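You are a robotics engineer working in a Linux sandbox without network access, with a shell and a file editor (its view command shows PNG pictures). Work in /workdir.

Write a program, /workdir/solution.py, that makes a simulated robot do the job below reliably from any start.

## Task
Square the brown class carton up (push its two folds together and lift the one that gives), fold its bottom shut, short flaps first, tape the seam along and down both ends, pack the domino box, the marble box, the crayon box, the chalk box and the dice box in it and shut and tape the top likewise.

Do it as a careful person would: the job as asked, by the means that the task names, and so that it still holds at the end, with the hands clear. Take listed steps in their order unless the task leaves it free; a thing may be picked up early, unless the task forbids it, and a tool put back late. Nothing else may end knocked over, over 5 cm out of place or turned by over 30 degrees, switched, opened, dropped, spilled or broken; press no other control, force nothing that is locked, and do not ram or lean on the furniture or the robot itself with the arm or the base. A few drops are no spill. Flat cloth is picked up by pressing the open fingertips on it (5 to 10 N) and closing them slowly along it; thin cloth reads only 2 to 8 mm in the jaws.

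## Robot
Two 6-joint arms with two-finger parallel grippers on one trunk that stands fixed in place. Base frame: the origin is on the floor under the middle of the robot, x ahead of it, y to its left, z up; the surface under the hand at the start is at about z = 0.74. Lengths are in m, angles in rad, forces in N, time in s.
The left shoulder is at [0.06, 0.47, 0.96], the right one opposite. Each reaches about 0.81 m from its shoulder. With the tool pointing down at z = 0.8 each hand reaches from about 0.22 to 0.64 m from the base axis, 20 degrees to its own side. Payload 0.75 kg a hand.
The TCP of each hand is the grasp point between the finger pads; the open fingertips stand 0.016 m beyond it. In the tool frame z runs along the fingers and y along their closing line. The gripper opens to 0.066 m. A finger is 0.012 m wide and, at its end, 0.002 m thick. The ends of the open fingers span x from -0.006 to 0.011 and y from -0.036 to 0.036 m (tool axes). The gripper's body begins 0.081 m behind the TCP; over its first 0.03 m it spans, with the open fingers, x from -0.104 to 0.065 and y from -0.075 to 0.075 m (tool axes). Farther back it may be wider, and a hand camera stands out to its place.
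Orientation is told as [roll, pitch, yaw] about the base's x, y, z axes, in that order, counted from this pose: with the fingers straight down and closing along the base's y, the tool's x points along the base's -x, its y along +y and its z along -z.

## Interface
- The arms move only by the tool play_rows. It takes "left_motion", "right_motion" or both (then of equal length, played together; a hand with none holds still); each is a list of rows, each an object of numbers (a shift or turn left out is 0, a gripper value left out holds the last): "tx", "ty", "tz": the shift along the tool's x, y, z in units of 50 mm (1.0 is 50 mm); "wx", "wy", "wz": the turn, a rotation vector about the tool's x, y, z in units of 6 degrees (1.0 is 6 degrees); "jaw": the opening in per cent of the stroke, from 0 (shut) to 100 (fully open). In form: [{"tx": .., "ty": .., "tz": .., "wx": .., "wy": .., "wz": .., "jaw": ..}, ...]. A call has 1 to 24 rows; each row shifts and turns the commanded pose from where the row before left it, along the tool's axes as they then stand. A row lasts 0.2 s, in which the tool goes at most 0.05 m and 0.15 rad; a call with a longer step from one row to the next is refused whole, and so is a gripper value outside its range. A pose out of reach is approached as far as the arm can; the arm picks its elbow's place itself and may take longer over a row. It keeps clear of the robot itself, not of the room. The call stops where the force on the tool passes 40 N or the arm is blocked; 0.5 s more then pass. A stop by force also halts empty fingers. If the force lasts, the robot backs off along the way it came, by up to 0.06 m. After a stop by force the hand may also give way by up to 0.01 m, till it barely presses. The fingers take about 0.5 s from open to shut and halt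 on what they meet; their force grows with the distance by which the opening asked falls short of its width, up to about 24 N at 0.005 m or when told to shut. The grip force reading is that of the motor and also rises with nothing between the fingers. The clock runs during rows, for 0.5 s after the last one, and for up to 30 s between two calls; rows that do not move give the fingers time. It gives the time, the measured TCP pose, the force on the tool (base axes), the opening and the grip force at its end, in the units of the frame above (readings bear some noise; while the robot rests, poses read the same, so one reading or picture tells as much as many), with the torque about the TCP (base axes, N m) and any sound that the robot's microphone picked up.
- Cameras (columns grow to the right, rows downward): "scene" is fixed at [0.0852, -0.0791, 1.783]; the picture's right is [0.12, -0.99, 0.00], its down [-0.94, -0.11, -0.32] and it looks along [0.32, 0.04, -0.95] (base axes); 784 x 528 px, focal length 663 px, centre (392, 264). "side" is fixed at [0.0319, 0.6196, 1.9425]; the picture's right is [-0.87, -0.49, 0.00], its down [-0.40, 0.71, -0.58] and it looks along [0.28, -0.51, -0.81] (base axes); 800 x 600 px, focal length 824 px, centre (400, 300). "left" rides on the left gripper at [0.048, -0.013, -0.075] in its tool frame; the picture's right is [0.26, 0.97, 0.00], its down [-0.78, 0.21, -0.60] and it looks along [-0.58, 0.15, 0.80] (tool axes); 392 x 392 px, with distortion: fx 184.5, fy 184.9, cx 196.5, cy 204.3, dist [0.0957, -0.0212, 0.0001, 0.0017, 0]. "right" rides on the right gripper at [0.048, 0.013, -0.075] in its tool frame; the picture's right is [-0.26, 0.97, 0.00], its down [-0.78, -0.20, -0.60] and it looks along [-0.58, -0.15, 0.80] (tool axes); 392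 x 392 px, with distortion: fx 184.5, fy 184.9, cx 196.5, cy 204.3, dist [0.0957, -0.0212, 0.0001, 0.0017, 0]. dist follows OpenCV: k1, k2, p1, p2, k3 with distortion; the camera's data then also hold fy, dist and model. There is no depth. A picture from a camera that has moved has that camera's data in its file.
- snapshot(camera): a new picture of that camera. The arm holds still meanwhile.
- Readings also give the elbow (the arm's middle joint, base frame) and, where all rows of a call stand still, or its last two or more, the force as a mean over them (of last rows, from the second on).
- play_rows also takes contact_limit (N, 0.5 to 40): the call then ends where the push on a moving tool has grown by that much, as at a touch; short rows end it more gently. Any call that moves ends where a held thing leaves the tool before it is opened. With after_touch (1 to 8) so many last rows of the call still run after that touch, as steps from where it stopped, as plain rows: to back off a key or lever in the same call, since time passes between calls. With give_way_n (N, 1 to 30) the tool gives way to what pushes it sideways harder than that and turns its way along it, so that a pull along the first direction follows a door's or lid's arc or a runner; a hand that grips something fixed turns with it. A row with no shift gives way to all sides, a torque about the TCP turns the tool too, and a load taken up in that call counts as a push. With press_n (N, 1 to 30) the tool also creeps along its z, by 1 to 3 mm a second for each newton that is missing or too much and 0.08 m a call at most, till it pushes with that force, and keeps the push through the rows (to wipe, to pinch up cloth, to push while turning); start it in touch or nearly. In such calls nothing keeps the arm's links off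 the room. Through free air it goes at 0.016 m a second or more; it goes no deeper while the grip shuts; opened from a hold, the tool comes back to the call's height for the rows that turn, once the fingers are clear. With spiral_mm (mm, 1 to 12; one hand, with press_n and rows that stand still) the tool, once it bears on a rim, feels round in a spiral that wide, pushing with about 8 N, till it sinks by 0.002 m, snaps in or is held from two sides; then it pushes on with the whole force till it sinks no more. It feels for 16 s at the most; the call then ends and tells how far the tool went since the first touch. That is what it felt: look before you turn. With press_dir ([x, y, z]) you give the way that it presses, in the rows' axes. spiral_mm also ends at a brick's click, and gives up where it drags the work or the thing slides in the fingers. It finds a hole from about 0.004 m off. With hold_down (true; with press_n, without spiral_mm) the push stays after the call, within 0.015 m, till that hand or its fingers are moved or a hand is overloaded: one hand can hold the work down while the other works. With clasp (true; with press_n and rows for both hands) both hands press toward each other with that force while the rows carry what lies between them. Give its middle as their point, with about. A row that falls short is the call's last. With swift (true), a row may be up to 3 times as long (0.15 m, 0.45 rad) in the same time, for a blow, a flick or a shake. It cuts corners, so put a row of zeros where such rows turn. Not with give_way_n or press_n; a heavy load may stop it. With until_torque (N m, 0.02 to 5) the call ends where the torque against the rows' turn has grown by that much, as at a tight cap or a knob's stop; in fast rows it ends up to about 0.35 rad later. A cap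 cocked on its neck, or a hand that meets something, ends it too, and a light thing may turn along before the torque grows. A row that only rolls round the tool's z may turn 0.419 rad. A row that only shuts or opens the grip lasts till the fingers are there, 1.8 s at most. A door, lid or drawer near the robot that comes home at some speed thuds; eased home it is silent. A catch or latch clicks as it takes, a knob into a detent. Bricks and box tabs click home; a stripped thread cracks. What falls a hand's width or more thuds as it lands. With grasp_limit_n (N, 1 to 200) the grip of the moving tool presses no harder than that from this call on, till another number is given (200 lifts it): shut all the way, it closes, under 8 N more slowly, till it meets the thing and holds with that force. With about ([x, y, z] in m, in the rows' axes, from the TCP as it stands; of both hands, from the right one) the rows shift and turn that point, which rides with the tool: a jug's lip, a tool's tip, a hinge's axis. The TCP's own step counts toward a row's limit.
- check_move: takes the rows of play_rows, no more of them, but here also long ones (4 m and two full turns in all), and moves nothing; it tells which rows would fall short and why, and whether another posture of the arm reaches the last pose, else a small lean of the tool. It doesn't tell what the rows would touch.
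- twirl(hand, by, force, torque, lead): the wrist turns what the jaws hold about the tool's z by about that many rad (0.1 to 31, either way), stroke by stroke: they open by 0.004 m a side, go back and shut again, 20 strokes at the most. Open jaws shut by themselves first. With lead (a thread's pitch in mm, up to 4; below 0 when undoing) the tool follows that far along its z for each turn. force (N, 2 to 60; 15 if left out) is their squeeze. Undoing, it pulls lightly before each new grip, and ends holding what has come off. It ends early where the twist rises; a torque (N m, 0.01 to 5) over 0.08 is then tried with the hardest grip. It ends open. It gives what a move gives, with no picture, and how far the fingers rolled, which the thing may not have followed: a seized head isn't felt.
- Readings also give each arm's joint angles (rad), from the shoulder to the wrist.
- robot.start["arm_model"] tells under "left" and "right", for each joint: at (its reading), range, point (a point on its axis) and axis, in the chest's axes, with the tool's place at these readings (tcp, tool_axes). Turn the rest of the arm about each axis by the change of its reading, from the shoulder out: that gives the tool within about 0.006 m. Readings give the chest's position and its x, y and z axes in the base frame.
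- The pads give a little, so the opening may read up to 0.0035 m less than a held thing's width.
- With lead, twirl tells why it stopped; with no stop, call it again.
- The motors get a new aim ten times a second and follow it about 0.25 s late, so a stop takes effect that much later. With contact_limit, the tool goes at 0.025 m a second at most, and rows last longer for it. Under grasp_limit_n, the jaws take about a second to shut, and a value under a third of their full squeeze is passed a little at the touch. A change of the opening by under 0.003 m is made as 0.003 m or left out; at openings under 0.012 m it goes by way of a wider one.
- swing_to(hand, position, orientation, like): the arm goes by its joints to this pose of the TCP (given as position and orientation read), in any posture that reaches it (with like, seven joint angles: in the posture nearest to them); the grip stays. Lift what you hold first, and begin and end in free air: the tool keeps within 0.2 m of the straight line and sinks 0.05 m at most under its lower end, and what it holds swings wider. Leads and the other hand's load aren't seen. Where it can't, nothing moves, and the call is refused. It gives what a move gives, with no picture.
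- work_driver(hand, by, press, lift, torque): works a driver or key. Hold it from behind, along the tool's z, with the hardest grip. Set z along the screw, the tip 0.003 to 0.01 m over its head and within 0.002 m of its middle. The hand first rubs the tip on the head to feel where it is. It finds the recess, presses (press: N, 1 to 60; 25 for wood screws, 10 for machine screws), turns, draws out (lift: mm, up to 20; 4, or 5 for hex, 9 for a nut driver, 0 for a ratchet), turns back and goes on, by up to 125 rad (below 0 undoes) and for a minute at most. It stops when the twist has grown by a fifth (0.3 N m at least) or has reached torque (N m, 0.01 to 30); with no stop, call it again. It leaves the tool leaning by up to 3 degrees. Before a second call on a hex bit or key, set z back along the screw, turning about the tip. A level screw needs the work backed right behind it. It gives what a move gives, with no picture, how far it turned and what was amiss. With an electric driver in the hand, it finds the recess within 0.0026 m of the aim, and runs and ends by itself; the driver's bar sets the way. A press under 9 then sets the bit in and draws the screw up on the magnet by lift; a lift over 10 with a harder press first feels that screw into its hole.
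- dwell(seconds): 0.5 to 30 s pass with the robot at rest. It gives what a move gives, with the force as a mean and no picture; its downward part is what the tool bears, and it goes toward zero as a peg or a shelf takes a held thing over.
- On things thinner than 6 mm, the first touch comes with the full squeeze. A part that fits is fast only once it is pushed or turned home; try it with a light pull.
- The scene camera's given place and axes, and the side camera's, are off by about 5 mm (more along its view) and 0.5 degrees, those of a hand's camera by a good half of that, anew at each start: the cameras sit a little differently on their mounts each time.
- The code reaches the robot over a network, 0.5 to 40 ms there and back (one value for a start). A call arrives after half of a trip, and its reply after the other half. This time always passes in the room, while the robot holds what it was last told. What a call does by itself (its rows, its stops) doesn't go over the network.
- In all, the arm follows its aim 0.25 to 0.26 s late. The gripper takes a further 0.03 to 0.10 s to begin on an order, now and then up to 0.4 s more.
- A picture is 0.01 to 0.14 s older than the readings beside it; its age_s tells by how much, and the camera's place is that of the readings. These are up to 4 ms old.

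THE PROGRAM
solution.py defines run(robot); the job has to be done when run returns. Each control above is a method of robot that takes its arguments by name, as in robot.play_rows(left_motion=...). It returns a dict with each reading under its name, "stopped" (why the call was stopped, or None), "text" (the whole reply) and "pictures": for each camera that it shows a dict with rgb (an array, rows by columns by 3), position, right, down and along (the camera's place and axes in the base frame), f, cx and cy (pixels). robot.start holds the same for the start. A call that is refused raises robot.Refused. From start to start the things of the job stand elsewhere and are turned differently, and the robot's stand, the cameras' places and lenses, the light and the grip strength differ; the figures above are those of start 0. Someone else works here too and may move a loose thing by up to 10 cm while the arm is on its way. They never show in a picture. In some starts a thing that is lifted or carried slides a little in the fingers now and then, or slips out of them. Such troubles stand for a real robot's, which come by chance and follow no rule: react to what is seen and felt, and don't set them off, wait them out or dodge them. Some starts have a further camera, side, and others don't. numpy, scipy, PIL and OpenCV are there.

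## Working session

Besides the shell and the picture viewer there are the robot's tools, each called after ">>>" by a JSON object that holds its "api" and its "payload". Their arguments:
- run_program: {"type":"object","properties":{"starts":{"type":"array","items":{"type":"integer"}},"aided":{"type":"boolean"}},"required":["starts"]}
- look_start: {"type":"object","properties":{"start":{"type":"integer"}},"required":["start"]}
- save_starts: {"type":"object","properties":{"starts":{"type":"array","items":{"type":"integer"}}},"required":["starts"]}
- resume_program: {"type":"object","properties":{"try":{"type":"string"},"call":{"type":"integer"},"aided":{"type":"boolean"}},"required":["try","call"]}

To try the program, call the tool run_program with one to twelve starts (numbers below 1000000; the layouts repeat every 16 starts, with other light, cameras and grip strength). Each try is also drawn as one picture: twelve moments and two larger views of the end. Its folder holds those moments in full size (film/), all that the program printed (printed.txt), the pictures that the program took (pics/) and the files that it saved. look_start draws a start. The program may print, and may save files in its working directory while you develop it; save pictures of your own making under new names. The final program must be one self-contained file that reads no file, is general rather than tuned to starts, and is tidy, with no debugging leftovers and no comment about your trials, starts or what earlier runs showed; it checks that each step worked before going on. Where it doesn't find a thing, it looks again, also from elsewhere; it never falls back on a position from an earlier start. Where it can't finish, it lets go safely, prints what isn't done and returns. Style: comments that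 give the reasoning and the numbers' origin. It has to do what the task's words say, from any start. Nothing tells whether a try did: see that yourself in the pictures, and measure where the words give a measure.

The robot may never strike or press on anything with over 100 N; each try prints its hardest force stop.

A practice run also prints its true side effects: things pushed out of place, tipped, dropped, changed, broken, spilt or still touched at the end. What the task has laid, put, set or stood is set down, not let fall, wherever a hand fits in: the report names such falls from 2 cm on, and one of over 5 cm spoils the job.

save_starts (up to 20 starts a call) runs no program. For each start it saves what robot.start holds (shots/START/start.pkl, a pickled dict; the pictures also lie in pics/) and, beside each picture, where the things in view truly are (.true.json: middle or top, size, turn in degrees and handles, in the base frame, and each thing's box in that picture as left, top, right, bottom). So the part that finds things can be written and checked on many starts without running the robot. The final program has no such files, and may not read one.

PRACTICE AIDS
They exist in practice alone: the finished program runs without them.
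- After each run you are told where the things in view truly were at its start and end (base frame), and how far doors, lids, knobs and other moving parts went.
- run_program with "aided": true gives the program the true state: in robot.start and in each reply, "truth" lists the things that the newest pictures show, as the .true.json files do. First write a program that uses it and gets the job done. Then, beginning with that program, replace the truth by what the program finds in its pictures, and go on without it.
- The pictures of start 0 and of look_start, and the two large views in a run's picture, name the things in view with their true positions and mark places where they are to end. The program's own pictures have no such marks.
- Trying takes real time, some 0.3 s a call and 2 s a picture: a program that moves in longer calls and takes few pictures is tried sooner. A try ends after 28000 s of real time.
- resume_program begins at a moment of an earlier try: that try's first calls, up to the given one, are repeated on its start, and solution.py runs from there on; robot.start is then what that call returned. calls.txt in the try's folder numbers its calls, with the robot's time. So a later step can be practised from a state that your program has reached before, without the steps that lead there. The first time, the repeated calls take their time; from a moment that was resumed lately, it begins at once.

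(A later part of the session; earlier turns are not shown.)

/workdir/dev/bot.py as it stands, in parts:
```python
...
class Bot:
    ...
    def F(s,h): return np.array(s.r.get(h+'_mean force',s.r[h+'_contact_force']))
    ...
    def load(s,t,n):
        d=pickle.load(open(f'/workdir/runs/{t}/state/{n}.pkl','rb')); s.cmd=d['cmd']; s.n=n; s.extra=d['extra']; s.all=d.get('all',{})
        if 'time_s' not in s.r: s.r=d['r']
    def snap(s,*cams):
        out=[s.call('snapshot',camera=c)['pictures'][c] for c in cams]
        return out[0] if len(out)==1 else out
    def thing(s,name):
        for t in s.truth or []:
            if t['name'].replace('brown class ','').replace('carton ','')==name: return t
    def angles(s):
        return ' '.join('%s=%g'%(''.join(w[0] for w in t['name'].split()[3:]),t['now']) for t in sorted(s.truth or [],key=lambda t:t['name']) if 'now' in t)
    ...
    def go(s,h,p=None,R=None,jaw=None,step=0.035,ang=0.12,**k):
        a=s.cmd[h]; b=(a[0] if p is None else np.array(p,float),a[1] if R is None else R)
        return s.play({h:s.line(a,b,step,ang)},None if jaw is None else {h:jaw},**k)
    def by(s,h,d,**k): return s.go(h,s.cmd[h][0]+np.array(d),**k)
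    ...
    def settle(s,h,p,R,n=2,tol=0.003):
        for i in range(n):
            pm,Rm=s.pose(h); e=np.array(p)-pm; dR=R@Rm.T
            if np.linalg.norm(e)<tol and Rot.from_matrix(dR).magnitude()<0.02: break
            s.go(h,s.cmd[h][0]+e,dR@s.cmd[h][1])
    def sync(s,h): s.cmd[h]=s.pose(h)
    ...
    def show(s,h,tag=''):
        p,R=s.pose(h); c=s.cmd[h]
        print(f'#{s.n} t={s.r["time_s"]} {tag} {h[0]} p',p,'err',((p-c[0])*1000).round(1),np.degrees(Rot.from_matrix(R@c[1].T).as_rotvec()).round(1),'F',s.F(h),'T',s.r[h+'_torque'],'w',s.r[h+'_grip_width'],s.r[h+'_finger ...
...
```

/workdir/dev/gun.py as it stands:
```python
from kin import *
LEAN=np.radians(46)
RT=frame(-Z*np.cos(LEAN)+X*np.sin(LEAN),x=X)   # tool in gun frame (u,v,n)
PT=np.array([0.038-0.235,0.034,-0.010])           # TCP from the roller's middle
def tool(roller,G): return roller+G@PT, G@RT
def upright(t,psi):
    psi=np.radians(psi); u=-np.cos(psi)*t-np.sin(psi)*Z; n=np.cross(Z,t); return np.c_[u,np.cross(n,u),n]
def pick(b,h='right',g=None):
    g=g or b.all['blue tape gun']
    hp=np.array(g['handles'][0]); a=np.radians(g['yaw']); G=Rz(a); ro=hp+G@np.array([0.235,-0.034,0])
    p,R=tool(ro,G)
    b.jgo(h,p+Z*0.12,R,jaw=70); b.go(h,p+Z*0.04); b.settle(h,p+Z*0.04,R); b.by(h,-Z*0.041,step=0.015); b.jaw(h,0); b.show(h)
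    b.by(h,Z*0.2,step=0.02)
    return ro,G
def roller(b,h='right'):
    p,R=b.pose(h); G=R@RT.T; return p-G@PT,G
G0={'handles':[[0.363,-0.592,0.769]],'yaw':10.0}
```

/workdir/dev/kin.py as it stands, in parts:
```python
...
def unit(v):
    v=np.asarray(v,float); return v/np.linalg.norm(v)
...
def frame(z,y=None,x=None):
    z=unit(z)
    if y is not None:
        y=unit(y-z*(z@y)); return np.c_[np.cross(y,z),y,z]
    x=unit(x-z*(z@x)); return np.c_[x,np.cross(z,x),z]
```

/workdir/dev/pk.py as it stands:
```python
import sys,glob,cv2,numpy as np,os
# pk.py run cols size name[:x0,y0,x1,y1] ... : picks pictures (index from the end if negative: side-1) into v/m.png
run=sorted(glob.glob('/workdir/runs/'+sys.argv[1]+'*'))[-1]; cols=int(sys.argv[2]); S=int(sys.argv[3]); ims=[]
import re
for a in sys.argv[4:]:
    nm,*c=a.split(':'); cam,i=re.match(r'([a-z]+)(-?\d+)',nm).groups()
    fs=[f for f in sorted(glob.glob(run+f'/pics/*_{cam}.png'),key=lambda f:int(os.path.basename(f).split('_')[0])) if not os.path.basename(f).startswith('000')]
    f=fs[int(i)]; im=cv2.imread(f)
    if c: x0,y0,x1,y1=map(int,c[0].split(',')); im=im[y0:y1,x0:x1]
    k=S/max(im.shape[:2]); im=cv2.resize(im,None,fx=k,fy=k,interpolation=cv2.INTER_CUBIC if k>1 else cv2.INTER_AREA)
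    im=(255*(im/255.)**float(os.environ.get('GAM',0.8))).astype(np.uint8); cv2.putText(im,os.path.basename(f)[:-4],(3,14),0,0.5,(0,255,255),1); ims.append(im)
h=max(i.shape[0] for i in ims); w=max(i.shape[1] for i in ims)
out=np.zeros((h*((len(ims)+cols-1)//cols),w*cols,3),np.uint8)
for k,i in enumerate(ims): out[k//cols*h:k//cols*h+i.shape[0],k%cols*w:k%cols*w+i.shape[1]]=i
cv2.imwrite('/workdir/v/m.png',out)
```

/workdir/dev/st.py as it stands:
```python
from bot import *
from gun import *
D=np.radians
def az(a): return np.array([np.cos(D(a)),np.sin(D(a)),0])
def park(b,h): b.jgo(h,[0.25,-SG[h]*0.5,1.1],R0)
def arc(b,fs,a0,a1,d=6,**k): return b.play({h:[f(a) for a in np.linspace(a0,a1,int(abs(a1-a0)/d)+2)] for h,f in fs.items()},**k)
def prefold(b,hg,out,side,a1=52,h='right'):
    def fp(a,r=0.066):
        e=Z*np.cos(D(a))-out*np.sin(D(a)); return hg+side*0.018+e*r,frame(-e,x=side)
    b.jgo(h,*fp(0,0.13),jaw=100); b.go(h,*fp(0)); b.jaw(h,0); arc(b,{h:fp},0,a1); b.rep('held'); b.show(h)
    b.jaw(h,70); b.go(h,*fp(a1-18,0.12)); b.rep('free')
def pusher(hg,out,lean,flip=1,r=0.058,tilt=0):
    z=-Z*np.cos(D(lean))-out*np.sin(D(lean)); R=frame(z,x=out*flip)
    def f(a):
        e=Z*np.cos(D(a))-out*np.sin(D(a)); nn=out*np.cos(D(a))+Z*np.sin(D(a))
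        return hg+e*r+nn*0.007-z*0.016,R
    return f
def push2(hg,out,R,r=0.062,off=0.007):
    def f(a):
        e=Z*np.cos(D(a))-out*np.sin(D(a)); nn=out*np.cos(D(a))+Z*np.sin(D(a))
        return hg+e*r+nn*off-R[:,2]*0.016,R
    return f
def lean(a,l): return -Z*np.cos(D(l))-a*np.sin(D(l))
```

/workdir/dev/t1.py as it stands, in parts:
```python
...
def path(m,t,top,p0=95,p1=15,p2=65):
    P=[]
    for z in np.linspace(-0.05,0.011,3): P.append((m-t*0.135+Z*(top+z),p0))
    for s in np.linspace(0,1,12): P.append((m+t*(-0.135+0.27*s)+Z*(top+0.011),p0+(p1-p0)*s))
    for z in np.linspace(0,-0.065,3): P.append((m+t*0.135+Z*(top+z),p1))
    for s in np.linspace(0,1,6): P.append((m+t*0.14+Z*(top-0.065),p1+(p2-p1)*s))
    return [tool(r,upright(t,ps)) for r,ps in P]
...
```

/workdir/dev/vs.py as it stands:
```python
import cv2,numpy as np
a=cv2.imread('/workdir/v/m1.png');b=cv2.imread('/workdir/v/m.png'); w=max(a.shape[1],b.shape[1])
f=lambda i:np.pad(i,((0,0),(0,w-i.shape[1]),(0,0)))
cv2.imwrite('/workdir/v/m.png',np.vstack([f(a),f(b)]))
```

View /workdir/v/m.png

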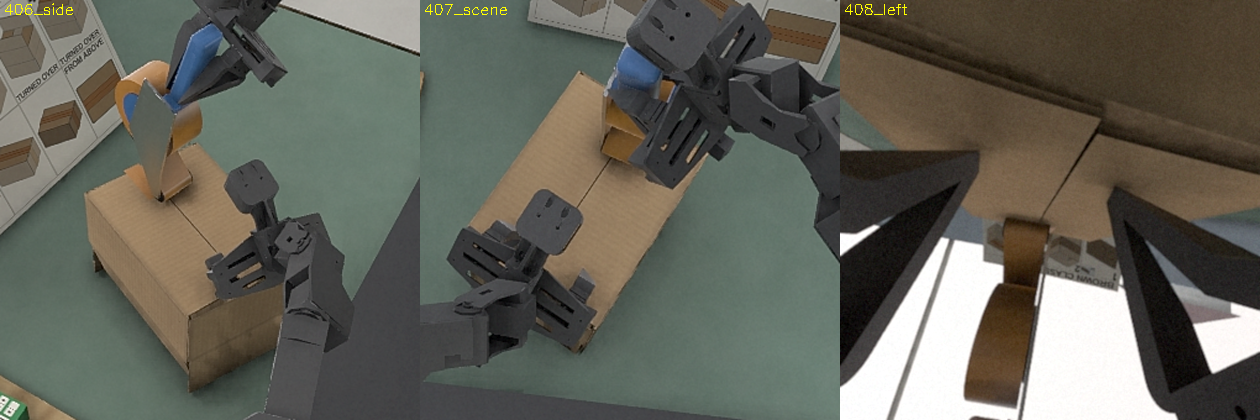

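```bash
cd /workdir; cat > solution.py <<'E'
import sys; sys.path.insert(0,'/workdir/dev')
from st import *
def run(robot):
    b=Bot(robot); b.load('040_start0',341); top=0.928
    m=np.array([0.390,-0.145,0]); u=az(-27.1); t=-u; h='right'; nl=np.cross(Z,t); n=-nl
    def sh(tag):
        b.snap('side'); r,G=roller(b); print(b.n,tag,'roller',np.array([(r-m)@t,(r-m)@nl,r[2]-top]),'F',b.F(h),b.r['right_grip_width'],b.angles()[:60],b.thing('back wall')['centre'])
    P=lambda s,z,psi:tool(m+t*s+Z*(top+z)+nl*0.008,upright(t,psi))
    b.go(h,*P(-0.02,0.004,92),step=0.01)
    b.sync('left'); b.by('left',Z*0.05+t*0.04); sh('left up')
    R=frame(-Z-n*np.tan(D(48)),x=n); p=m+0.065*n+0.0*u+Z*top-R[:,2]*0.016
    b.go('left',p+n*0.05+t*0.08+Z*0.06,R); b.go('left',p+Z*0.02); b.settle('left',p+Z*0.02,R); b.by('left',-Z*0.04); b.show('left'); sh('left side')
    for s,ps in ((0.03,92),(0.08,90),(0.115,80),(0.13,65)):
        b.go(h,*P(s,0.004,ps),step=0.01); sh(s)
    b.snap('scene')
    for s,z,ps in ((0.138,0,50),(0.133,-0.015,40),(0.128,-0.04,35),(0.128,-0.065,35)):
        b.go(h,*P(s,z,ps),step=0.01); sh(z)
    b.snap('scene')
    for ps in (45,55,65,75):
        b.go(h,*P(0.128,-0.065,ps),step=0.01); sh(ps)
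E
python dev/dry.py
```

```text
Traceback (most recent call last):
  File "/workdir/dev/dry.py", line 30, in <module>
    with contextlib.redirect_stdout(buf): runpy.run_path('/workdir/solution.py')['run'](Fake(*(m.groups() if m else ())))
                                          ~~~~~~~~~~~~~~~~~~~~~~~~~~~~~~~~~~~~~~~~~~~~~^^^^^^^^^^^^^^^^^^^^^^^^^^^^^^^^^^
  File "/workdir/solution.py", line 12, in run
    b.go('left',p+n*0.05+t*0.08+Z*0.06,R); b.go('left',p+Z*0.02); b.settle('left',p+Z*0.02,R); b.by('left',-Z*0.04); b.show('left'); sh('left side')
                                           ~~~~^^^^^^^^^^^^^^^^^
  File "/workdir/dev/bot.py", line 74, in go
    return s.play({h:s.line(a,b,step,ang)},None if jaw is None else {h:jaw},**k)
           ~~~~~~^^^^^^^^^^^^^^^^^^^^^^^^^^^^^^^^^^^^^^^^^^^^^^^^^^^^^^^^^^^^^^^
  File "/workdir/dev/bot.py", line 47, in play
    assert S,('out of reach',h,i,p)
           ^
AssertionError: ('out of reach', 'left', 2, array([ 0.425, -0.077,  0.959]))
```

```bash
cd /workdir; sed -i 's/R=frame(-Z-n\*np.tan(D(48)),x=n); p=m+0.065\*n+0.0\*u/a=unit(n+0.6*t); R=frame(lean(a,48),x=a); p=m+0.063*n+0.02*t/; s/Z\*0.06,R); b.go(.left/Z*0.06,R,jaw=30); b.go('"'"'left/' solution.py; grep -n "jaw=30" solution.py | cut -c1-100; python dev/dry.py
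```

```text
12:    b.go('left',p+n*0.05+t*0.08+Z*0.06,R,jaw=30); b.go('left',p+Z*0.02); b.settle('left',p+Z*0.02
[] dry ok
```

>>> {"api": "resume_program", "payload": {"try": "040_start0", "call": 341, "aided": true}}

```text
start 0: the program ran to its end; ended at 634 s after 35 calls; force stops 0; side effects: class carton back bottom is still touched; class gun is still touched; picture: runs/041_start0/film.png
truly, at the start (base frame, m): brown class carton middle [0.387, -0.092, 0.742], turned -76.0 degrees; domino box middle [0.543, 0.148, 0.767], turned 0.0 degrees; brown class carton inside top [0.344, -0.103, 0.828], turned -76.0 degrees; marble box middle [0.41, 0.13, 0.768], turned -7.0 degrees; crayon box middle [0.422, 0.299, 0.763], turned -5.0 degrees; chalk box middle [0.549, 0.248, 0.762], turned 2.0 degrees; dice box middle [0.419, 0.213, 0.765], turned -1.0 degrees; brown class carton left bottom flap middle [0.292, -0.079, 0.749], turned to 0.0 degrees (shut 90.0, open 0.0); brown class carton front bottom flap middle [0.296, -0.114, 0.742], turned to 0.0 degrees (shut 90.0, open 0.0); brown class carton left wall middle [0.379, -0.058, 0.749], turned to 2.0 degrees (shut 90.0, open 0.0); goods board middle [0.485, 0.211, 0.744], turned -93.0 degrees; brown class carton back bottom flap middle [0.337, -0.279, 0.752], turned to 0.0 degrees (shut 90.0, open 0.0); brown class carton back wall middle [0.428, -0.257, 0.752], turned to 178.0 degrees (shut 90.0, open 0.0); brown class carton left top flap middle [0.466, -0.036, 0.749], turned to 0.0 degrees (shut 90.0, open 0.0); brown class carton front top flap middle [0.479, -0.07, 0.742], turned to 0.0 degrees (shut 90.0, open 0.0); brown class carton back top flap middle [0.519, -0.234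, 0.752], turned to 0.0 degrees (shut 90.0, open 0.0)
truly, at the end (base frame, m): brown class carton middle [0.358, -0.226, 0.876], turned -26.0 degrees; domino box middle [0.543, 0.148, 0.767], turned 0.0 degrees; brown class carton inside top [0.396, -0.147, 0.92], turned -26.0 degrees; marble box middle [0.4, 0.163, 0.768], turned -19.0 degrees; crayon box middle [0.422, 0.299, 0.763], turned -5.0 degrees; chalk box middle [0.549, 0.248, 0.762], turned 2.0 degrees; dice box middle [0.42, 0.216, 0.765], turned -5.0 degrees; brown class carton back bottom flap middle [0.421, -0.11, 0.925], turned to 90.3 degrees (shut 90.0, open 0.0); brown class carton back wall middle [0.439, -0.072, 0.874], turned to 92.2 degrees (shut 90.0, open 0.0); blue tape gun middle [0.251, -0.117, 1.016], turned -105.0 degrees; brown class carton left bottom flap middle [0.327, -0.116, 0.922], turned to 90.0 degrees (shut 90.0, open 0.0); brown class carton front bottom flap middle [0.377, -0.186, 0.926], turned to 90.2 degrees (shut 90.0, open 0.0); brown class carton right bottom flap middle [0.47, -0.181, 0.922], turned to 90.0 degrees (shut 90.0, open 0.0); brown class carton left wall middle [0.289, -0.096, 0.875], turned to 87.8 degrees (shut 90.0, open 0.0); brown class carton back top flap middle [0.434, -0.082, 0.782], turned to 12.8 degrees (shut 90.0, open 0.0); brown class carton left top flap middle [0.289, -0.097, 0.785], turned to 0.4 degrees (shut 90.0, open 0.0)
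truly, parts that move: brown class carton left bottom flap turns from 90 (shut) to 0 (open) degrees: 0 at the start, 0 to 90 on the way, 90 at the end; brown class carton front bottom flap turns from 90 (shut) to 0 (open) degrees: 0 at the start, 0 to 90.3 on the way, 90.2 at the end; brown class carton left wall turns from 90 (shut) to 0 (open) degrees: 2 at the start, 2 to 87.8 on the way, 87.8 at the end; brown class carton back bottom flap turns from 90 (shut) to 0 (open) degrees: 0 at the start, 0 to 90.3 on the way, 90.3 at the end; brown class carton back wall turns from 90 (shut) to 0 (open) degrees: 178 at the start, 92.2 to 178 on the way, 92.2 at the end; brown class carton left top flap turns from 90 (shut) to 0 (open) degrees: 0 at the start, 0 to 0.4 on the way, 0.4 at the end; brown class carton front top flap turns from 90 (shut) to 0 (open) degrees: 0 at the start, 0 to 0 on the way, 0 at the end; brown class carton back top flap turns from 90 (shut) to 0 (open) degrees: 0 at the start, 0 to 15.1 on the way, 12.8 at the end
   !! 342 heard: rip
344 left up roller [-0.016  0.005  0.006] F [ 0.1 -0.7  4.5] 0.0222 bbf=90.3 btf=10.2 bw=92.3 fbf=90.3 lbf=90 ltf=0.4 lw=87.7 rb [0.429, -0.072, 0.875]
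#349 t=615.0  l p [ 0.403 -0.075  0.942] err [5.2 4.  0.7] [-1.   1.2  2. ] F [ 0.9 -0.3 12.8] T [-0.04, 0.11, -0.06] w 0.0198 0.1
350 left side roller [-0.015  0.005  0.005] F [-1.2  0.7  2.1] 0.0222 bbf=90.3 btf=9.6 bw=92.3 fbf=90.3 lbf=90 lw=87.7 rbf=90 rw=8 [0.429, -0.074, 0.875]
   !! 351 heard: snap
352 0.03 roller [ 0.031  0.006 -0.003] F [3.4 1.6 2.1] 0.0222 bbf=90.3 btf=10.6 bw=92.3 fbf=90.3 lbf=90 lw=87.7 rbf=90 rw= [0.429, -0.072, 0.875]
354 0.08 roller [ 0.081  0.005 -0.005] F [2.1 2.2 1.1] 0.0222 bbf=90.3 btf=11.3 bw=92.3 fbf=90.3 lbf=90 lw=87.7 rbf=90 rw= [0.43, -0.071, 0.875]
356 0.115 roller [ 0.116  0.006 -0.005] F [ 2.6  2.8 -0.7] 0.0219 bbf=90.3 btf=11.4 bw=92.3 fbf=90.3 lbf=90 lw=87.7 rbf=90 rw= [0.43, -0.071, 0.875]
358 0.13 roller [ 0.135  0.009 -0.006] F [-0.7 -1.7 -4.6] 0.0219 bbf=90.3 btf=11.8 bw=92.3 fbf=90.2 lbf=90 lw=87.7 rbf=90 rw= [0.43, -0.07, 0.875]
361 0 roller [ 0.141  0.013 -0.013] F [ 0.  -2.2 -4.7] 0.0219 bbf=90.3 btf=11.8 bw=92.3 fbf=90.2 lbf=90 lw=87.7 rbf=90 rw= [0.43, -0.07, 0.875]
363 -0.015 roller [ 0.138  0.008 -0.025] F [ 0.3  0.5 -3.2] 0.0219 bbf=90.3 btf=11.8 bw=92.3 fbf=90.2 lbf=90 lw=87.7 rbf=90 rw= [0.43, -0.07, 0.875]
365 -0.04 roller [ 0.132  0.007 -0.05 ] F [ 0.4  0.8 -3.8] 0.0219 bbf=90.3 btf=11.9 bw=92.3 fbf=90.2 lbf=90 lw=87.7 rbf=90 rw= [0.43, -0.07, 0.875]
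367 -0.065 roller [ 0.131  0.008 -0.074] F [-1.   0.1 -3.1] 0.0219 bbf=90.3 btf=11.9 bw=92.3 fbf=90.2 lbf=90 lw=87.7 rbf=90 rw= [0.43, -0.07, 0.875]
370 45 roller [ 0.14   0.007 -0.08 ] F [-2.   4.3 -3.4] 0.0219 bbf=90.3 btf=12 bw=92.3 fbf=90.2 lbf=90 lw=87.7 rbf=90 rw=87 [0.431, -0.07, 0.875]
372 55 roller [ 0.152  0.004 -0.077] F [-5.3  4.8 -0.8] 0.0219 bbf=90.3 btf=12.2 bw=92.3 fbf=90.2 lbf=90 lw=87.7 rbf=90 rw= [0.431, -0.07, 0.875]
374 65 roller [ 0.15   0.004 -0.074] F [-4.3  4.4 -1.1] 0.0219 bbf=90.3 btf=12.8 bw=92.2 fbf=90.2 lbf=90 lw=87.8 rbf=90 rw= [0.439, -0.072, 0.874]
376 75 roller [ 0.142  0.005 -0.075] F [-2.6  5.4  0.9] 0.0222 bbf=90.3 btf=12.8 bw=92.2 fbf=90.2 lbf=90 lw=87.8 rbf=90 rw= [0.439, -0.072, 0.874]
```

```bash
cd /workdir; python dev/pk.py 041 4 380 side0:300,60,680,440 side1:300,60,680,440 side2:300,60,680,440 side4:300,60,680,440 side7:340,100,720,480 side9:340,100,720,480 side-1:340,100,720,480 scene-1:300,130,680,510
```

```text
(no output)
```

View /workdir/v/m.png

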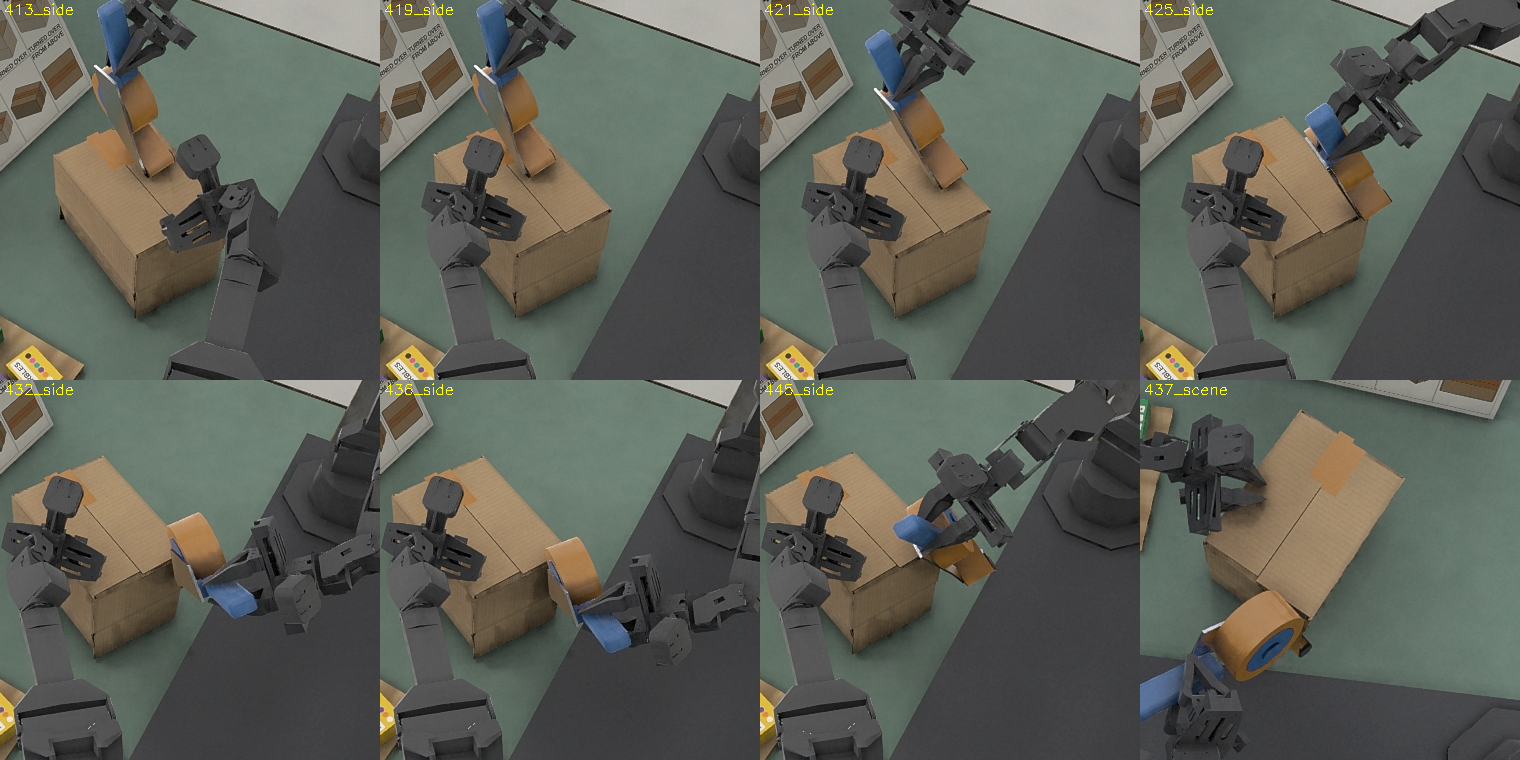

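```bash
cd /workdir; python dev/pk.py 040 3 400 side2:340,90,520,270 side3:340,90,520,270 side4:340,90,520,270; cp v/m.png v/m1.png; python dev/pk.py 041 3 400 side0:340,90,520,270 side1:340,90,520,270 scene0:520,140,700,320; python dev/vs.py; cat runs/041_start0/pics/413_side.true.json | python -c "
import json,sys
for t in json.load(sys.stdin)['things']:
    if 'gun' in t['name'] or 'tape' in t['name']: print(t)"
```

```text
cat: runs/041_start0/pics/413_side.true.json: No such file or directory
Traceback (most recent call last):
  File "<string>", line 3, in <module>
    for t in json.load(sys.stdin)['things']:
             ~~~~~~~~~^^^^^^^^^^^
json.decoder.JSONDecodeError: Expecting value: line 1 column 1 (char 0)
```

View /workdir/v/m.png

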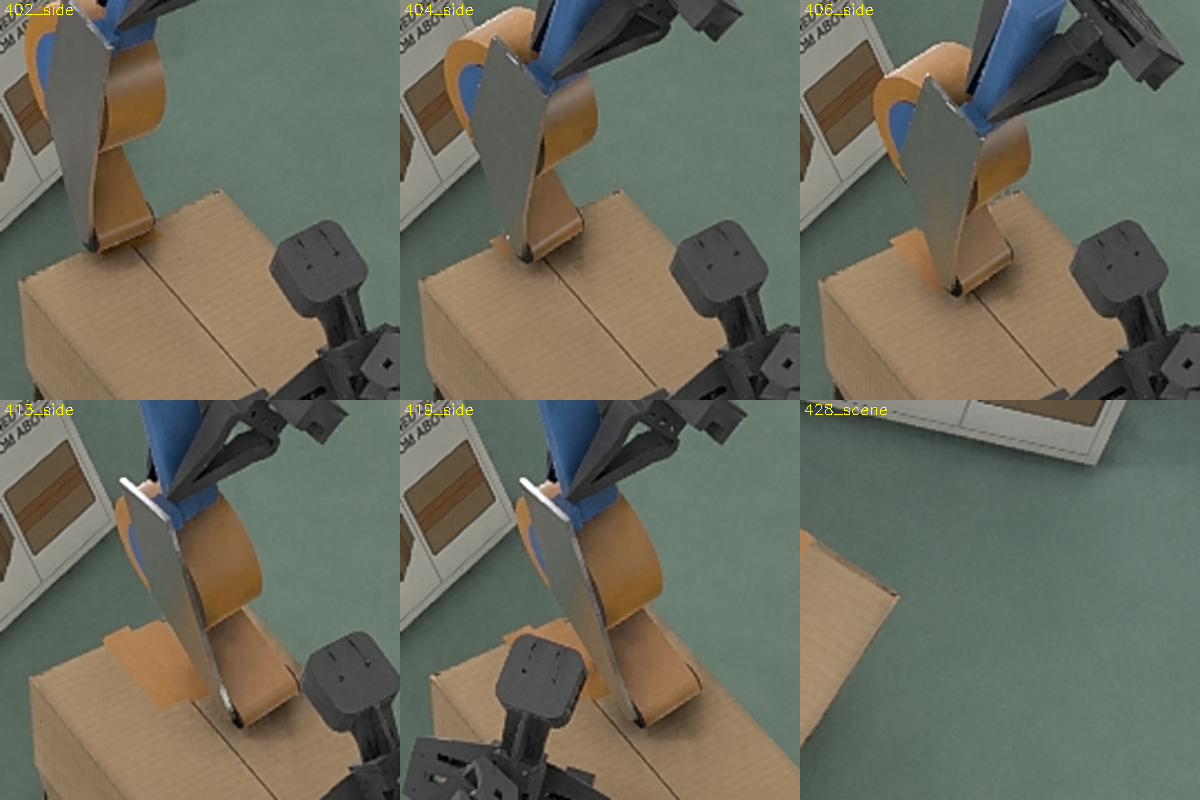

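```bash
cd /workdir; cat >> dev/gun.py <<'E'
def gunlog(b,m,t,top,tag=''):
    "read roller and, from the truth, the true one"
    nl=np.cross(Z,t); A=np.array([t,nl,Z]); o=m+Z*top
    for c in ('side','scene'):
        b.snap(c); g=b.thing('blue tape gun')
        if g and g.get('handles'): break
    r,G=roller(b); s=f"{b.n} {tag} read {(A@(r-o)*1000).round()} F {(A@b.F('right')).round(1)} w {b.r['right_grip_width']}"
    if g and g.get('handles'):
        hp=A@(np.array(g['handles'][0])-o); e=A@(np.array(g['centre'])-o)-hp
        psi=np.arctan2(-e[2],-e[0])+np.arctan2(0.017,0.0934); sw=np.arcsin(e[1]/0.095)
        uu=np.array([-np.cos(psi)*np.cos(sw),np.sin(sw),-np.sin(psi)*np.cos(sw)]); vv=np.array([-np.sin(psi),0,np.cos(psi)])
        s+=f" true {((hp+0.235*uu-0.034*vv)*1000).round()} psi {np.degrees(psi):.0f} swivel {np.degrees(sw):.0f}"
    print(s)
E
cat > solution.py <<'E'
import sys; sys.path.insert(0,'/workdir/dev')
from st import *
def run(robot):
    b=Bot(robot); b.load('039_start0',329); top=0.928
    m=np.array([0.390,-0.145,0]); u=az(-27.1); t=-u; h='right'; nl=np.cross(Z,t); n=-nl
    def sh(tag): gunlog(b,m,t,top,tag)
    P=lambda s,z,psi:tool(m+t*s+Z*(top+z)+nl*0.008,upright(t,psi))
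    sh('start')
    b.go(h,*P(-0.112,0.018,92),step=0.01); sh('on')
    for s,ps in ((-0.09,88),(-0.06,88),(-0.02,88)):
        b.go(h,*P(s,0.018,ps),step=0.01); sh(s)
    b.sync('left'); b.by('left',Z*0.05+t*0.04); sh('left up')
    a=unit(n+0.6*t); R=frame(lean(a,48),x=a); p=m+0.063*n+0.02*t+Z*top-R[:,2]*0.016
    b.go('left',p+n*0.05+t*0.08+Z*0.06,R,jaw=30); b.go('left',p+Z*0.02); b.settle('left',p+Z*0.02,R); b.by('left',-Z*0.04); sh('left side')
    for s,ps in ((0.03,88),(0.08,85),(0.115,75),(0.13,60)):
        b.go(h,*P(s,0.018,ps),step=0.01); sh(s)
    for s,z,ps in ((0.138,0.01,45),(0.130,-0.005,35),(0.125,-0.03,30),(0.125,-0.055,30)):
        b.go(h,*P(s,z,ps),step=0.01); sh(z)
    b.snap('scene')
    for ps in (45,55,65,75):
        b.go(h,*P(0.125,-0.055,ps),step=0.01); sh(ps)
E
python dev/dry.py
```

```text
[] dry ok
```

>>> {"api": "resume_program", "payload": {"try": "039_start0", "call": 329, "aided": true}}

```text
start 0: the program ran to its end; ended at 632 s after 42 calls; force stops 0; side effects: class carton back bottom is still touched; class gun is still touched; picture: runs/042_start0/film.png
truly, at the start (base frame, m): brown class carton middle [0.387, -0.092, 0.742], turned -76.0 degrees; domino box middle [0.543, 0.148, 0.767], turned 0.0 degrees; brown class carton inside top [0.344, -0.103, 0.828], turned -76.0 degrees; marble box middle [0.41, 0.13, 0.768], turned -7.0 degrees; crayon box middle [0.422, 0.299, 0.763], turned -5.0 degrees; chalk box middle [0.549, 0.248, 0.762], turned 2.0 degrees; dice box middle [0.419, 0.213, 0.765], turned -1.0 degrees; brown class carton left bottom flap middle [0.292, -0.079, 0.749], turned to 0.0 degrees (shut 90.0, open 0.0); brown class carton front bottom flap middle [0.296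, -0.114, 0.742], turned to 0.0 degrees (shut 90.0, open 0.0); brown class carton left wall middle [0.379, -0.058, 0.749], turned to 2.0 degrees (shut 90.0, open 0.0); goods board middle [0.485, 0.211, 0.744], turned -93.0 degrees; brown class carton back bottom flap middle [0.337, -0.279, 0.752], turned to 0.0 degrees (shut 90.0, open 0.0); brown class carton back wall middle [0.428, -0.257, 0.752], turned to 178.0 degrees (shut 90.0, open 0.0); brown class carton left top flap middle [0.466, -0.036, 0.749], turned to 0.0 degrees (shut 90.0, open 0.0); brown class carton front top flap middle [0.479, -0.07, 0.742], turned to 0.0 degrees (shut 90.0, open 0.0); brown class carton back top flap middle [0.519, -0.234, 0.752], turned to 0.0 degrees (shut 90.0, open 0.0)
truly, at the end (base frame, m): brown class carton middle [0.411, -0.246, 0.876], turned -21.0 degrees; domino box middle [0.543, 0.148, 0.767], turned 0.0 degrees; brown class carton inside top [0.441, -0.165, 0.92], turned -21.0 degrees; marble box middle [0.4, 0.163, 0.768], turned -19.0 degrees; crayon box middle [0.422, 0.299, 0.763], turned -5.0 degrees; chalk box middle [0.549, 0.248, 0.762], turned 2.0 degrees; dice box middle [0.42, 0.216, 0.765], turned -5.0 degrees; brown class carton back bottom flap middle [0.451, -0.121, 0.925], turned to 90.2 degrees (shut 90.0, open 0.0); brown class carton left bottom flap middle [0.365, -0.134, 0.922], turned to 90.0 degrees (shut 90.0, open 0.0); blue tape gun middle [0.267, -0.1, 1.003], turned -65.0 degrees; brown class carton back wall middle [0.466, -0.082, 0.874], turned to 87.9 degrees (shut 90.0, open 0.0); brown class carton left wall middle [0.324, -0.121, 0.875], turned to 92.1 degrees (shut 90.0, open 0.0); brown class carton front bottom flap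 middle [0.425, -0.209, 0.945], turned to 65.5 degrees (shut 90.0, open 0.0); brown class carton right bottom flap middle [0.511, -0.193, 0.922], turned to 90.0 degrees (shut 90.0, open 0.0); brown class carton back top flap middle [0.462, -0.092, 0.782], turned to 13.4 degrees (shut 90.0, open 0.0); brown class carton left top flap middle [0.324, -0.122, 0.785], turned to 0.5 degrees (shut 90.0, open 0.0)
truly, parts that move: brown class carton left bottom flap turns from 90 (shut) to 0 (open) degrees: 0 at the start, 0 to 90 on the way, 90 at the end; brown class carton front bottom flap turns from 90 (shut) to 0 (open) degrees: 0 at the start, 0 to 90.3 on the way, 65.5 at the end; brown class carton left wall turns from 90 (shut) to 0 (open) degrees: 2 at the start, 2 to 92.1 on the way, 92.1 at the end; brown class carton back bottom flap turns from 90 (shut) to 0 (open) degrees: 0 at the start, 0 to 90.3 on the way, 90.2 at the end; brown class carton back wall turns from 90 (shut) to 0 (open) degrees: 178 at the start, 87.9 to 178 on the way, 87.9 at the end; brown class carton left top flap turns from 90 (shut) to 0 (open) degrees: 0 at the start, 0 to 0.5 on the way, 0.5 at the end; brown class carton front top flap turns from 90 (shut) to 0 (open) degrees: 0 at the start, 0 to 0 on the way, 0 at the end; brown class carton back top flap turns from 90 (shut) to 0 (open) degrees: 0 at the start, 0 to 15.1 on the way, 13.4 at the end
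330 start read [-118.   -5.   21.] F [ 1.9  3.6 -5.8] w 0.0219 true [-120.  -17.   17.] psi 93 swivel -6
   !! 331 heard: rip
332 on read [-122.    7.   13.] F [-5.7 -2.9  5.7] w 0.0219 true [-125.   -4.    9.] psi 91 swivel -5
334 -0.09 read [-117.   15.   13.] F [-6.4 -1.5  5.5] w 0.022 true [-124.    2.    9.] psi 84 swivel -4
336 -0.06 read [-90.  12.  14.] F [-6.7 -3.9  5.5] w 0.0238 true [-118.    0.   11.] psi 76 swivel -4
338 -0.02 read [-19.   6.  13.] F [-2.2 -1.8  3.5] w 0.0219 true [-15.  15.  11.] psi 90 swivel 2
340 left up read [-17.   6.  13.] F [-2.1 -2.2  3.5] w 0.0219 true [-11.  16.  12.] psi 91 swivel 3
346 left side read [-19.   7.  13.] F [-1.4 -1.9  1.5] w 0.0219 true [-13.  27.  12.] psi 91 swivel 5
   !! 347 heard: snap
348 0.03 read [30.  6. 13.] F [-1.4 -2.2  3.7] w 0.0219 true [36. 25. 12.] psi 91 swivel 5
350 0.08 read [79.  5. 14.] F [-0.2 -3.3  2.7] w 0.0219 true [90. 24. 13.] psi 88 swivel 5
352 0.115 read [123.   6.  14.] F [ 1.2 -0.6 -2.4] w 0.0219 true [133.  29.  10.] psi 78 swivel 6
   !! 353 heard: rip
354 0.13 read [134.   9.   8.] F [ 0.3  1.7 -5.3] w 0.0219 true [144.  34.  -1.] psi 63 swivel 7
356 0.01 read [141.   9.  -0.] F [-0.4  0.2 -3.8] w 0.0219 true [149.  39. -12.] psi 49 swivel 8
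358 -0.005 read [134.   8. -15.] F [ 0.8 -0.4 -3.4] w 0.0219 true [138.  38. -28.] psi 39 swivel 8
360 -0.03 read [135.   7. -43.] F [ 1.9 -0.7 -2.8] w 0.0219 true [138.  38. -56.] psi 35 swivel 8
362 -0.055 read [134.   8. -66.] F [ 2.2 -0.4 -3.6] w 0.0219 true [137.  42. -80.] psi 35 swivel 9
365 45 read [133.   7. -71.] F [ 2.7 -2.8 -4.4] w 0.0219 true [140.  38. -83.] psi 48 swivel 8
367 55 read [141.   8. -71.] F [ 5.  -3.4 -5.2] w 0.0219 true [150.  39. -81.] psi 59 swivel 9
369 65 read [148.   7. -69.] F [ 6.3 -2.7 -3.1] w 0.0219 true [160.  36. -77.] psi 69 swivel 8
371 75 read [140.  10. -69.] F [ 3.9 -2.3 -3.4] w 0.0219 true [153.  37. -73.] psi 79 swivel 8
```

```bash
cd /workdir; python dev/pk.py 042 4 380 side3:340,90,560,310 side4:340,90,560,310 side5:340,90,560,310 side6:340,90,560,310 side7:340,90,560,310 side9:340,90,620,370 side10:340,90,620,370 scene-1:340,130,640,430
```

```text
(no output)
```

View /workdir/v/m.png

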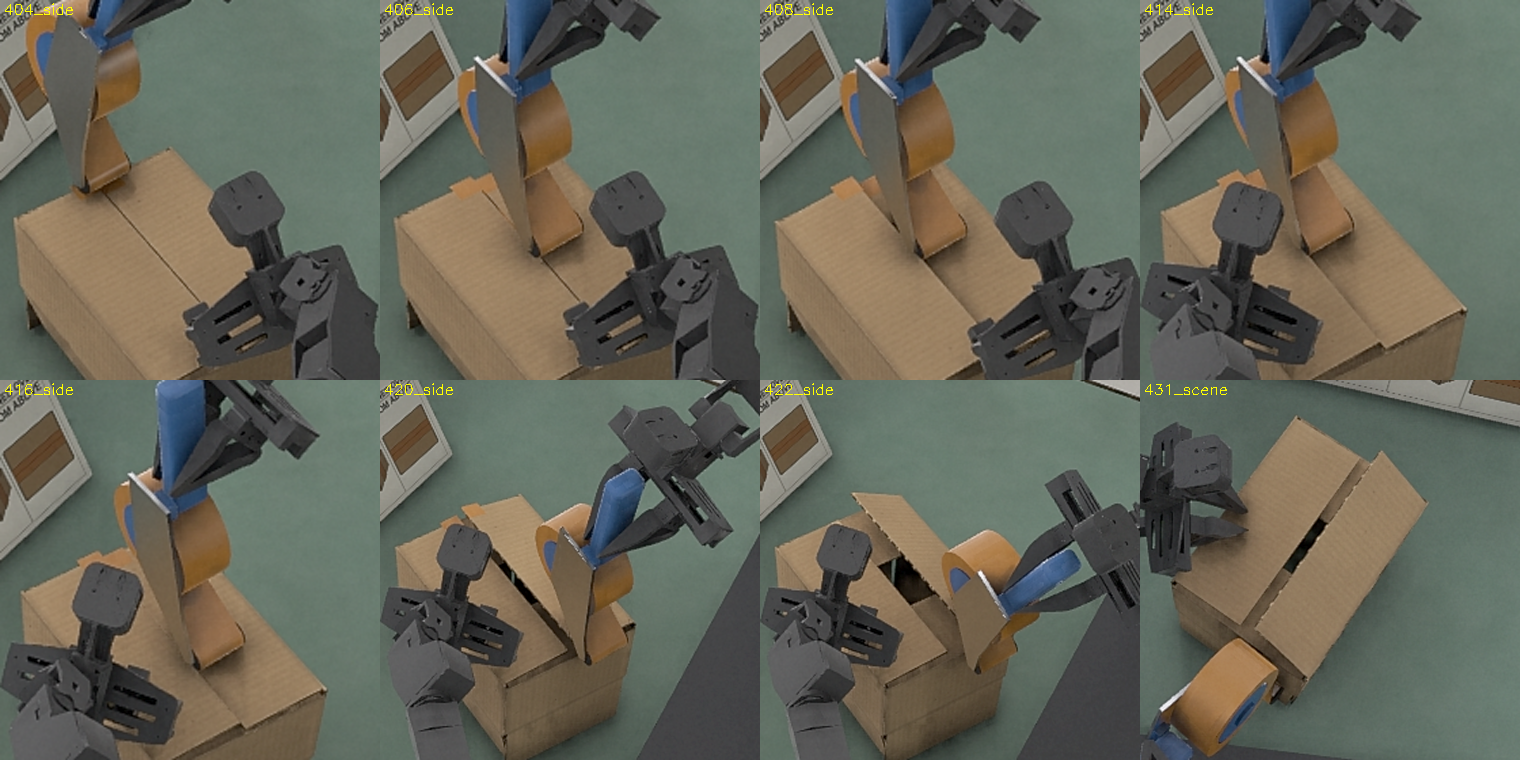

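```bash
cd /workdir; cat > solution.py <<'E'
import sys; sys.path.insert(0,'/workdir/dev')
from st import *
def run(robot):
    b=Bot(robot); b.load('039_start0',329); top=0.928
    m=np.array([0.390,-0.145,0]); u=az(-27.1); t=-u; h='right'; nl=np.cross(Z,t); n=-nl
    def sh(tag): gunlog(b,m,t,top,tag)
    P=lambda s,z,psi:tool(m+t*s+Z*(top+z)+nl*0.012,upright(t,psi))
    b.go(h,*P(-0.115,0.035,70),step=0.01); sh('tilted')
    b.go(h,*P(-0.105,0.016,65),step=0.005); sh('on')
    for s in (-0.085,-0.065,-0.045,-0.025):
        b.go(h,*P(s,0.016,65),step=0.005); sh(s)
    b.sync('left'); b.by('left',Z*0.05+t*0.04); sh('left up')
    a=unit(n+0.6*t); R=frame(lean(a,48),x=a); p=m+0.063*n+0.02*t+Z*top-R[:,2]*0.016
    b.go('left',p+n*0.05+t*0.08+Z*0.06,R,jaw=30); b.go('left',p+Z*0.02); b.settle('left',p+Z*0.02,R); b.by('left',-Z*0.04); sh('left side')
    for s in (0.01,0.04,0.07,0.1,0.125):
        b.go(h,*P(s,0.016,62),step=0.005); sh(s)
    b.snap('scene')
E
python dev/dry.py
```

```text
[] dry ok
```

>>> {"api": "resume_program", "payload": {"try": "039_start0", "call": 329, "aided": true}}

```text
start 0: the program ran to its end; ended at 627 s after 31 calls; force stops 0; side effects: class carton back bottom is still touched; class gun is still touched; picture: runs/043_start0/film.png
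truly, at the start (base frame, m): brown class carton middle [0.387, -0.092, 0.742], turned -76.0 degrees; domino box middle [0.543, 0.148, 0.767], turned 0.0 degrees; brown class carton inside top [0.344, -0.103, 0.828], turned -76.0 degrees; marble box middle [0.41, 0.13, 0.768], turned -7.0 degrees; crayon box middle [0.422, 0.299, 0.763], turned -5.0 degrees; chalk box middle [0.549, 0.248, 0.762], turned 2.0 degrees; dice box middle [0.419, 0.213, 0.765], turned -1.0 degrees; brown class carton left bottom flap middle [0.292, -0.079, 0.749], turned to 0.0 degrees (shut 90.0, open 0.0); brown class carton front bottom flap middle [0.296, -0.114, 0.742], turned to 0.0 degrees (shut 90.0, open 0.0); brown class carton left wall middle [0.379, -0.058, 0.749], turned to 2.0 degrees (shut 90.0, open 0.0); goods board middle [0.485, 0.211, 0.744], turned -93.0 degrees; brown class carton back bottom flap middle [0.337, -0.279, 0.752], turned to 0.0 degrees (shut 90.0, open 0.0); brown class carton back wall middle [0.428, -0.257, 0.752], turned to 178.0 degrees (shut 90.0, open 0.0); brown class carton left top flap middle [0.466, -0.036, 0.749], turned to 0.0 degrees (shut 90.0, open 0.0); brown class carton front top flap middle [0.479, -0.07, 0.742], turned to 0.0 degrees (shut 90.0, open 0.0); brown class carton back top flap middle [0.519, -0.234, 0.752], turned to 0.0 degrees (shut 90.0, open 0.0)
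truly, at the end (base frame, m): brown class carton middle [0.345, -0.219, 0.876], turned -29.0 degrees; domino box middle [0.543, 0.148, 0.767], turned 0.0 degrees; brown class carton inside top [0.387, -0.143, 0.92], turned -29.0 degrees; marble box middle [0.4, 0.163, 0.768], turned -19.0 degrees; crayon box middle [0.422, 0.299, 0.763], turned -5.0 degrees; chalk box middle [0.549, 0.248, 0.762], turned 2.0 degrees; dice box middle [0.42, 0.216, 0.765], turned -5.0 degrees; brown class carton back bottom flap middle [0.414, -0.108, 0.926], turned to 90.3 degrees (shut 90.0, open 0.0); brown class carton back wall middle [0.435, -0.07, 0.875], turned to 92.3 degrees (shut 90.0, open 0.0); brown class carton left bottom flap middle [0.32, -0.108, 0.922], turned to 90.0 degrees (shut 90.0, open 0.0); blue tape gun middle [0.262, -0.092, 1.087], turned -27.0 degrees; brown class carton front bottom flap middle [0.366, -0.181, 0.926], turned to 90.3 degrees (shut 90.0, open 0.0); brown class carton right bottom flap middle [0.46, -0.181, 0.922], turned to 90.0 degrees (shut 90.0, open 0.0); brown class carton left wall middle [0.283, -0.086, 0.876], turned to 87.7 degrees (shut 90.0, open 0.0); brown class carton back top flap middle [0.43, -0.079, 0.782], turned to 11.9 degrees (shut 90.0, open 0.0); brown class carton right wall middle [0.497, -0.203, 0.876], turned to 87.7 degrees (shut 90.0, open 0.0)
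truly, parts that move: brown class carton left bottom flap turns from 90 (shut) to 0 (open) degrees: 0 at the start, 0 to 90 on the way, 90 at the end; brown class carton front bottom flap turns from 90 (shut) to 0 (open) degrees: 0 at the start, 0 to 90.3 on the way, 90.3 at the end; brown class carton left wall turns from 90 (shut) to 0 (open) degrees: 2 at the start, 2 to 87.7 on the way, 87.7 at the end; brown class carton back bottom flap turns from 90 (shut) to 0 (open) degrees: 0 at the start, 0 to 90.3 on the way, 90.3 at the end; brown class carton back wall turns from 90 (shut) to 0 (open) degrees: 178 at the start, 92.3 to 178 on the way, 92.3 at the end; brown class carton left top flap turns from 90 (shut) to 0 (open) degrees: 0 at the start, 0 to 0.4 on the way, 0.4 at the end; brown class carton front top flap turns from 90 (shut) to 0 (open) degrees: 0 at the start, 0 to 0 on the way, 0 at the end; brown class carton back top flap turns from 90 (shut) to 0 (open) degrees: 0 at the start, 0 to 15.1 on the way, 11.9 at the end
331 tilted read [-115.   12.   18.] F [-3.  -3.4 -1.7] w 0.0219 true [-116.    1.   14.] psi 71 swivel -3
   !! 332 heard: rip
333 on read [-118.   14.   14.] F [-2.4 -1.6  4. ] w 0.0219 true [-121.    4.   10.] psi 63 swivel -3
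335 -0.085 read [-97.  11.  14.] F [-1.6 -2.4  2.2] w 0.0222 true [-105.    3.   12.] psi 61 swivel -2
   !! 336 heard: rip
337 -0.065 read [-74.   9.  14.] F [-2.1 -2.3  2.9] w 0.022 true [-81.   3.  11.] psi 62 swivel -2
   !! 338 heard: rip
339 -0.045 read [-55.   8.  15.] F [-1.4 -3.3  3.8] w 0.022 true [-62.   2.  11.] psi 62 swivel -2
   !! 340 heard: rip
341 -0.025 read [-35.   9.  15.] F [-1.2 -3.5  3.5] w 0.022 true [-41.   4.  12.] psi 62 swivel -1
343 left up read [-31.   8.  16.] F [-0.2 -1.4  3.5] w 0.022 true [-36.   6.  12.] psi 63 swivel -1
349 left side read [-32.   9.  16.] F [-0.3 -1.5  3. ] w 0.022 true [-37.   7.  12.] psi 63 swivel -1
   !! 350 heard: rip, rip
351 0.01 read [-1.  8. 17.] F [-0.9 -2.5  3.5] w 0.022 true [-3.  9. 11.] psi 60 swivel -0
   !! 352 heard: rip
353 0.04 read [26. 10. 17.] F [-0.5  0.6  2.9] w 0.022 true [23.  8. 12.] psi 59 swivel -1
   !! 354 heard: rip
355 0.07 read [57. 11. 18.] F [-1.5  2.4  2.7] w 0.022 true [54. 10. 12.] psi 59 swivel -1
357 0.1 read [87. 10. 19.] F [-0.6  2.3  3.7] w 0.022 true [83. 10. 12.] psi 58 swivel -1
359 0.125 read [110.   9.  19.] F [-1.3  2.3  3.5] w 0.022 true [106.  11.  12.] psi 58 swivel -0
```

```bash
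cd /workdir; python dev/pk.py 043 3 440 side5:340,90,620,370 side9:340,90,620,370 side-1:340,90,620,370 scene-1:340,130,640,430
```

```text
(no output)
```

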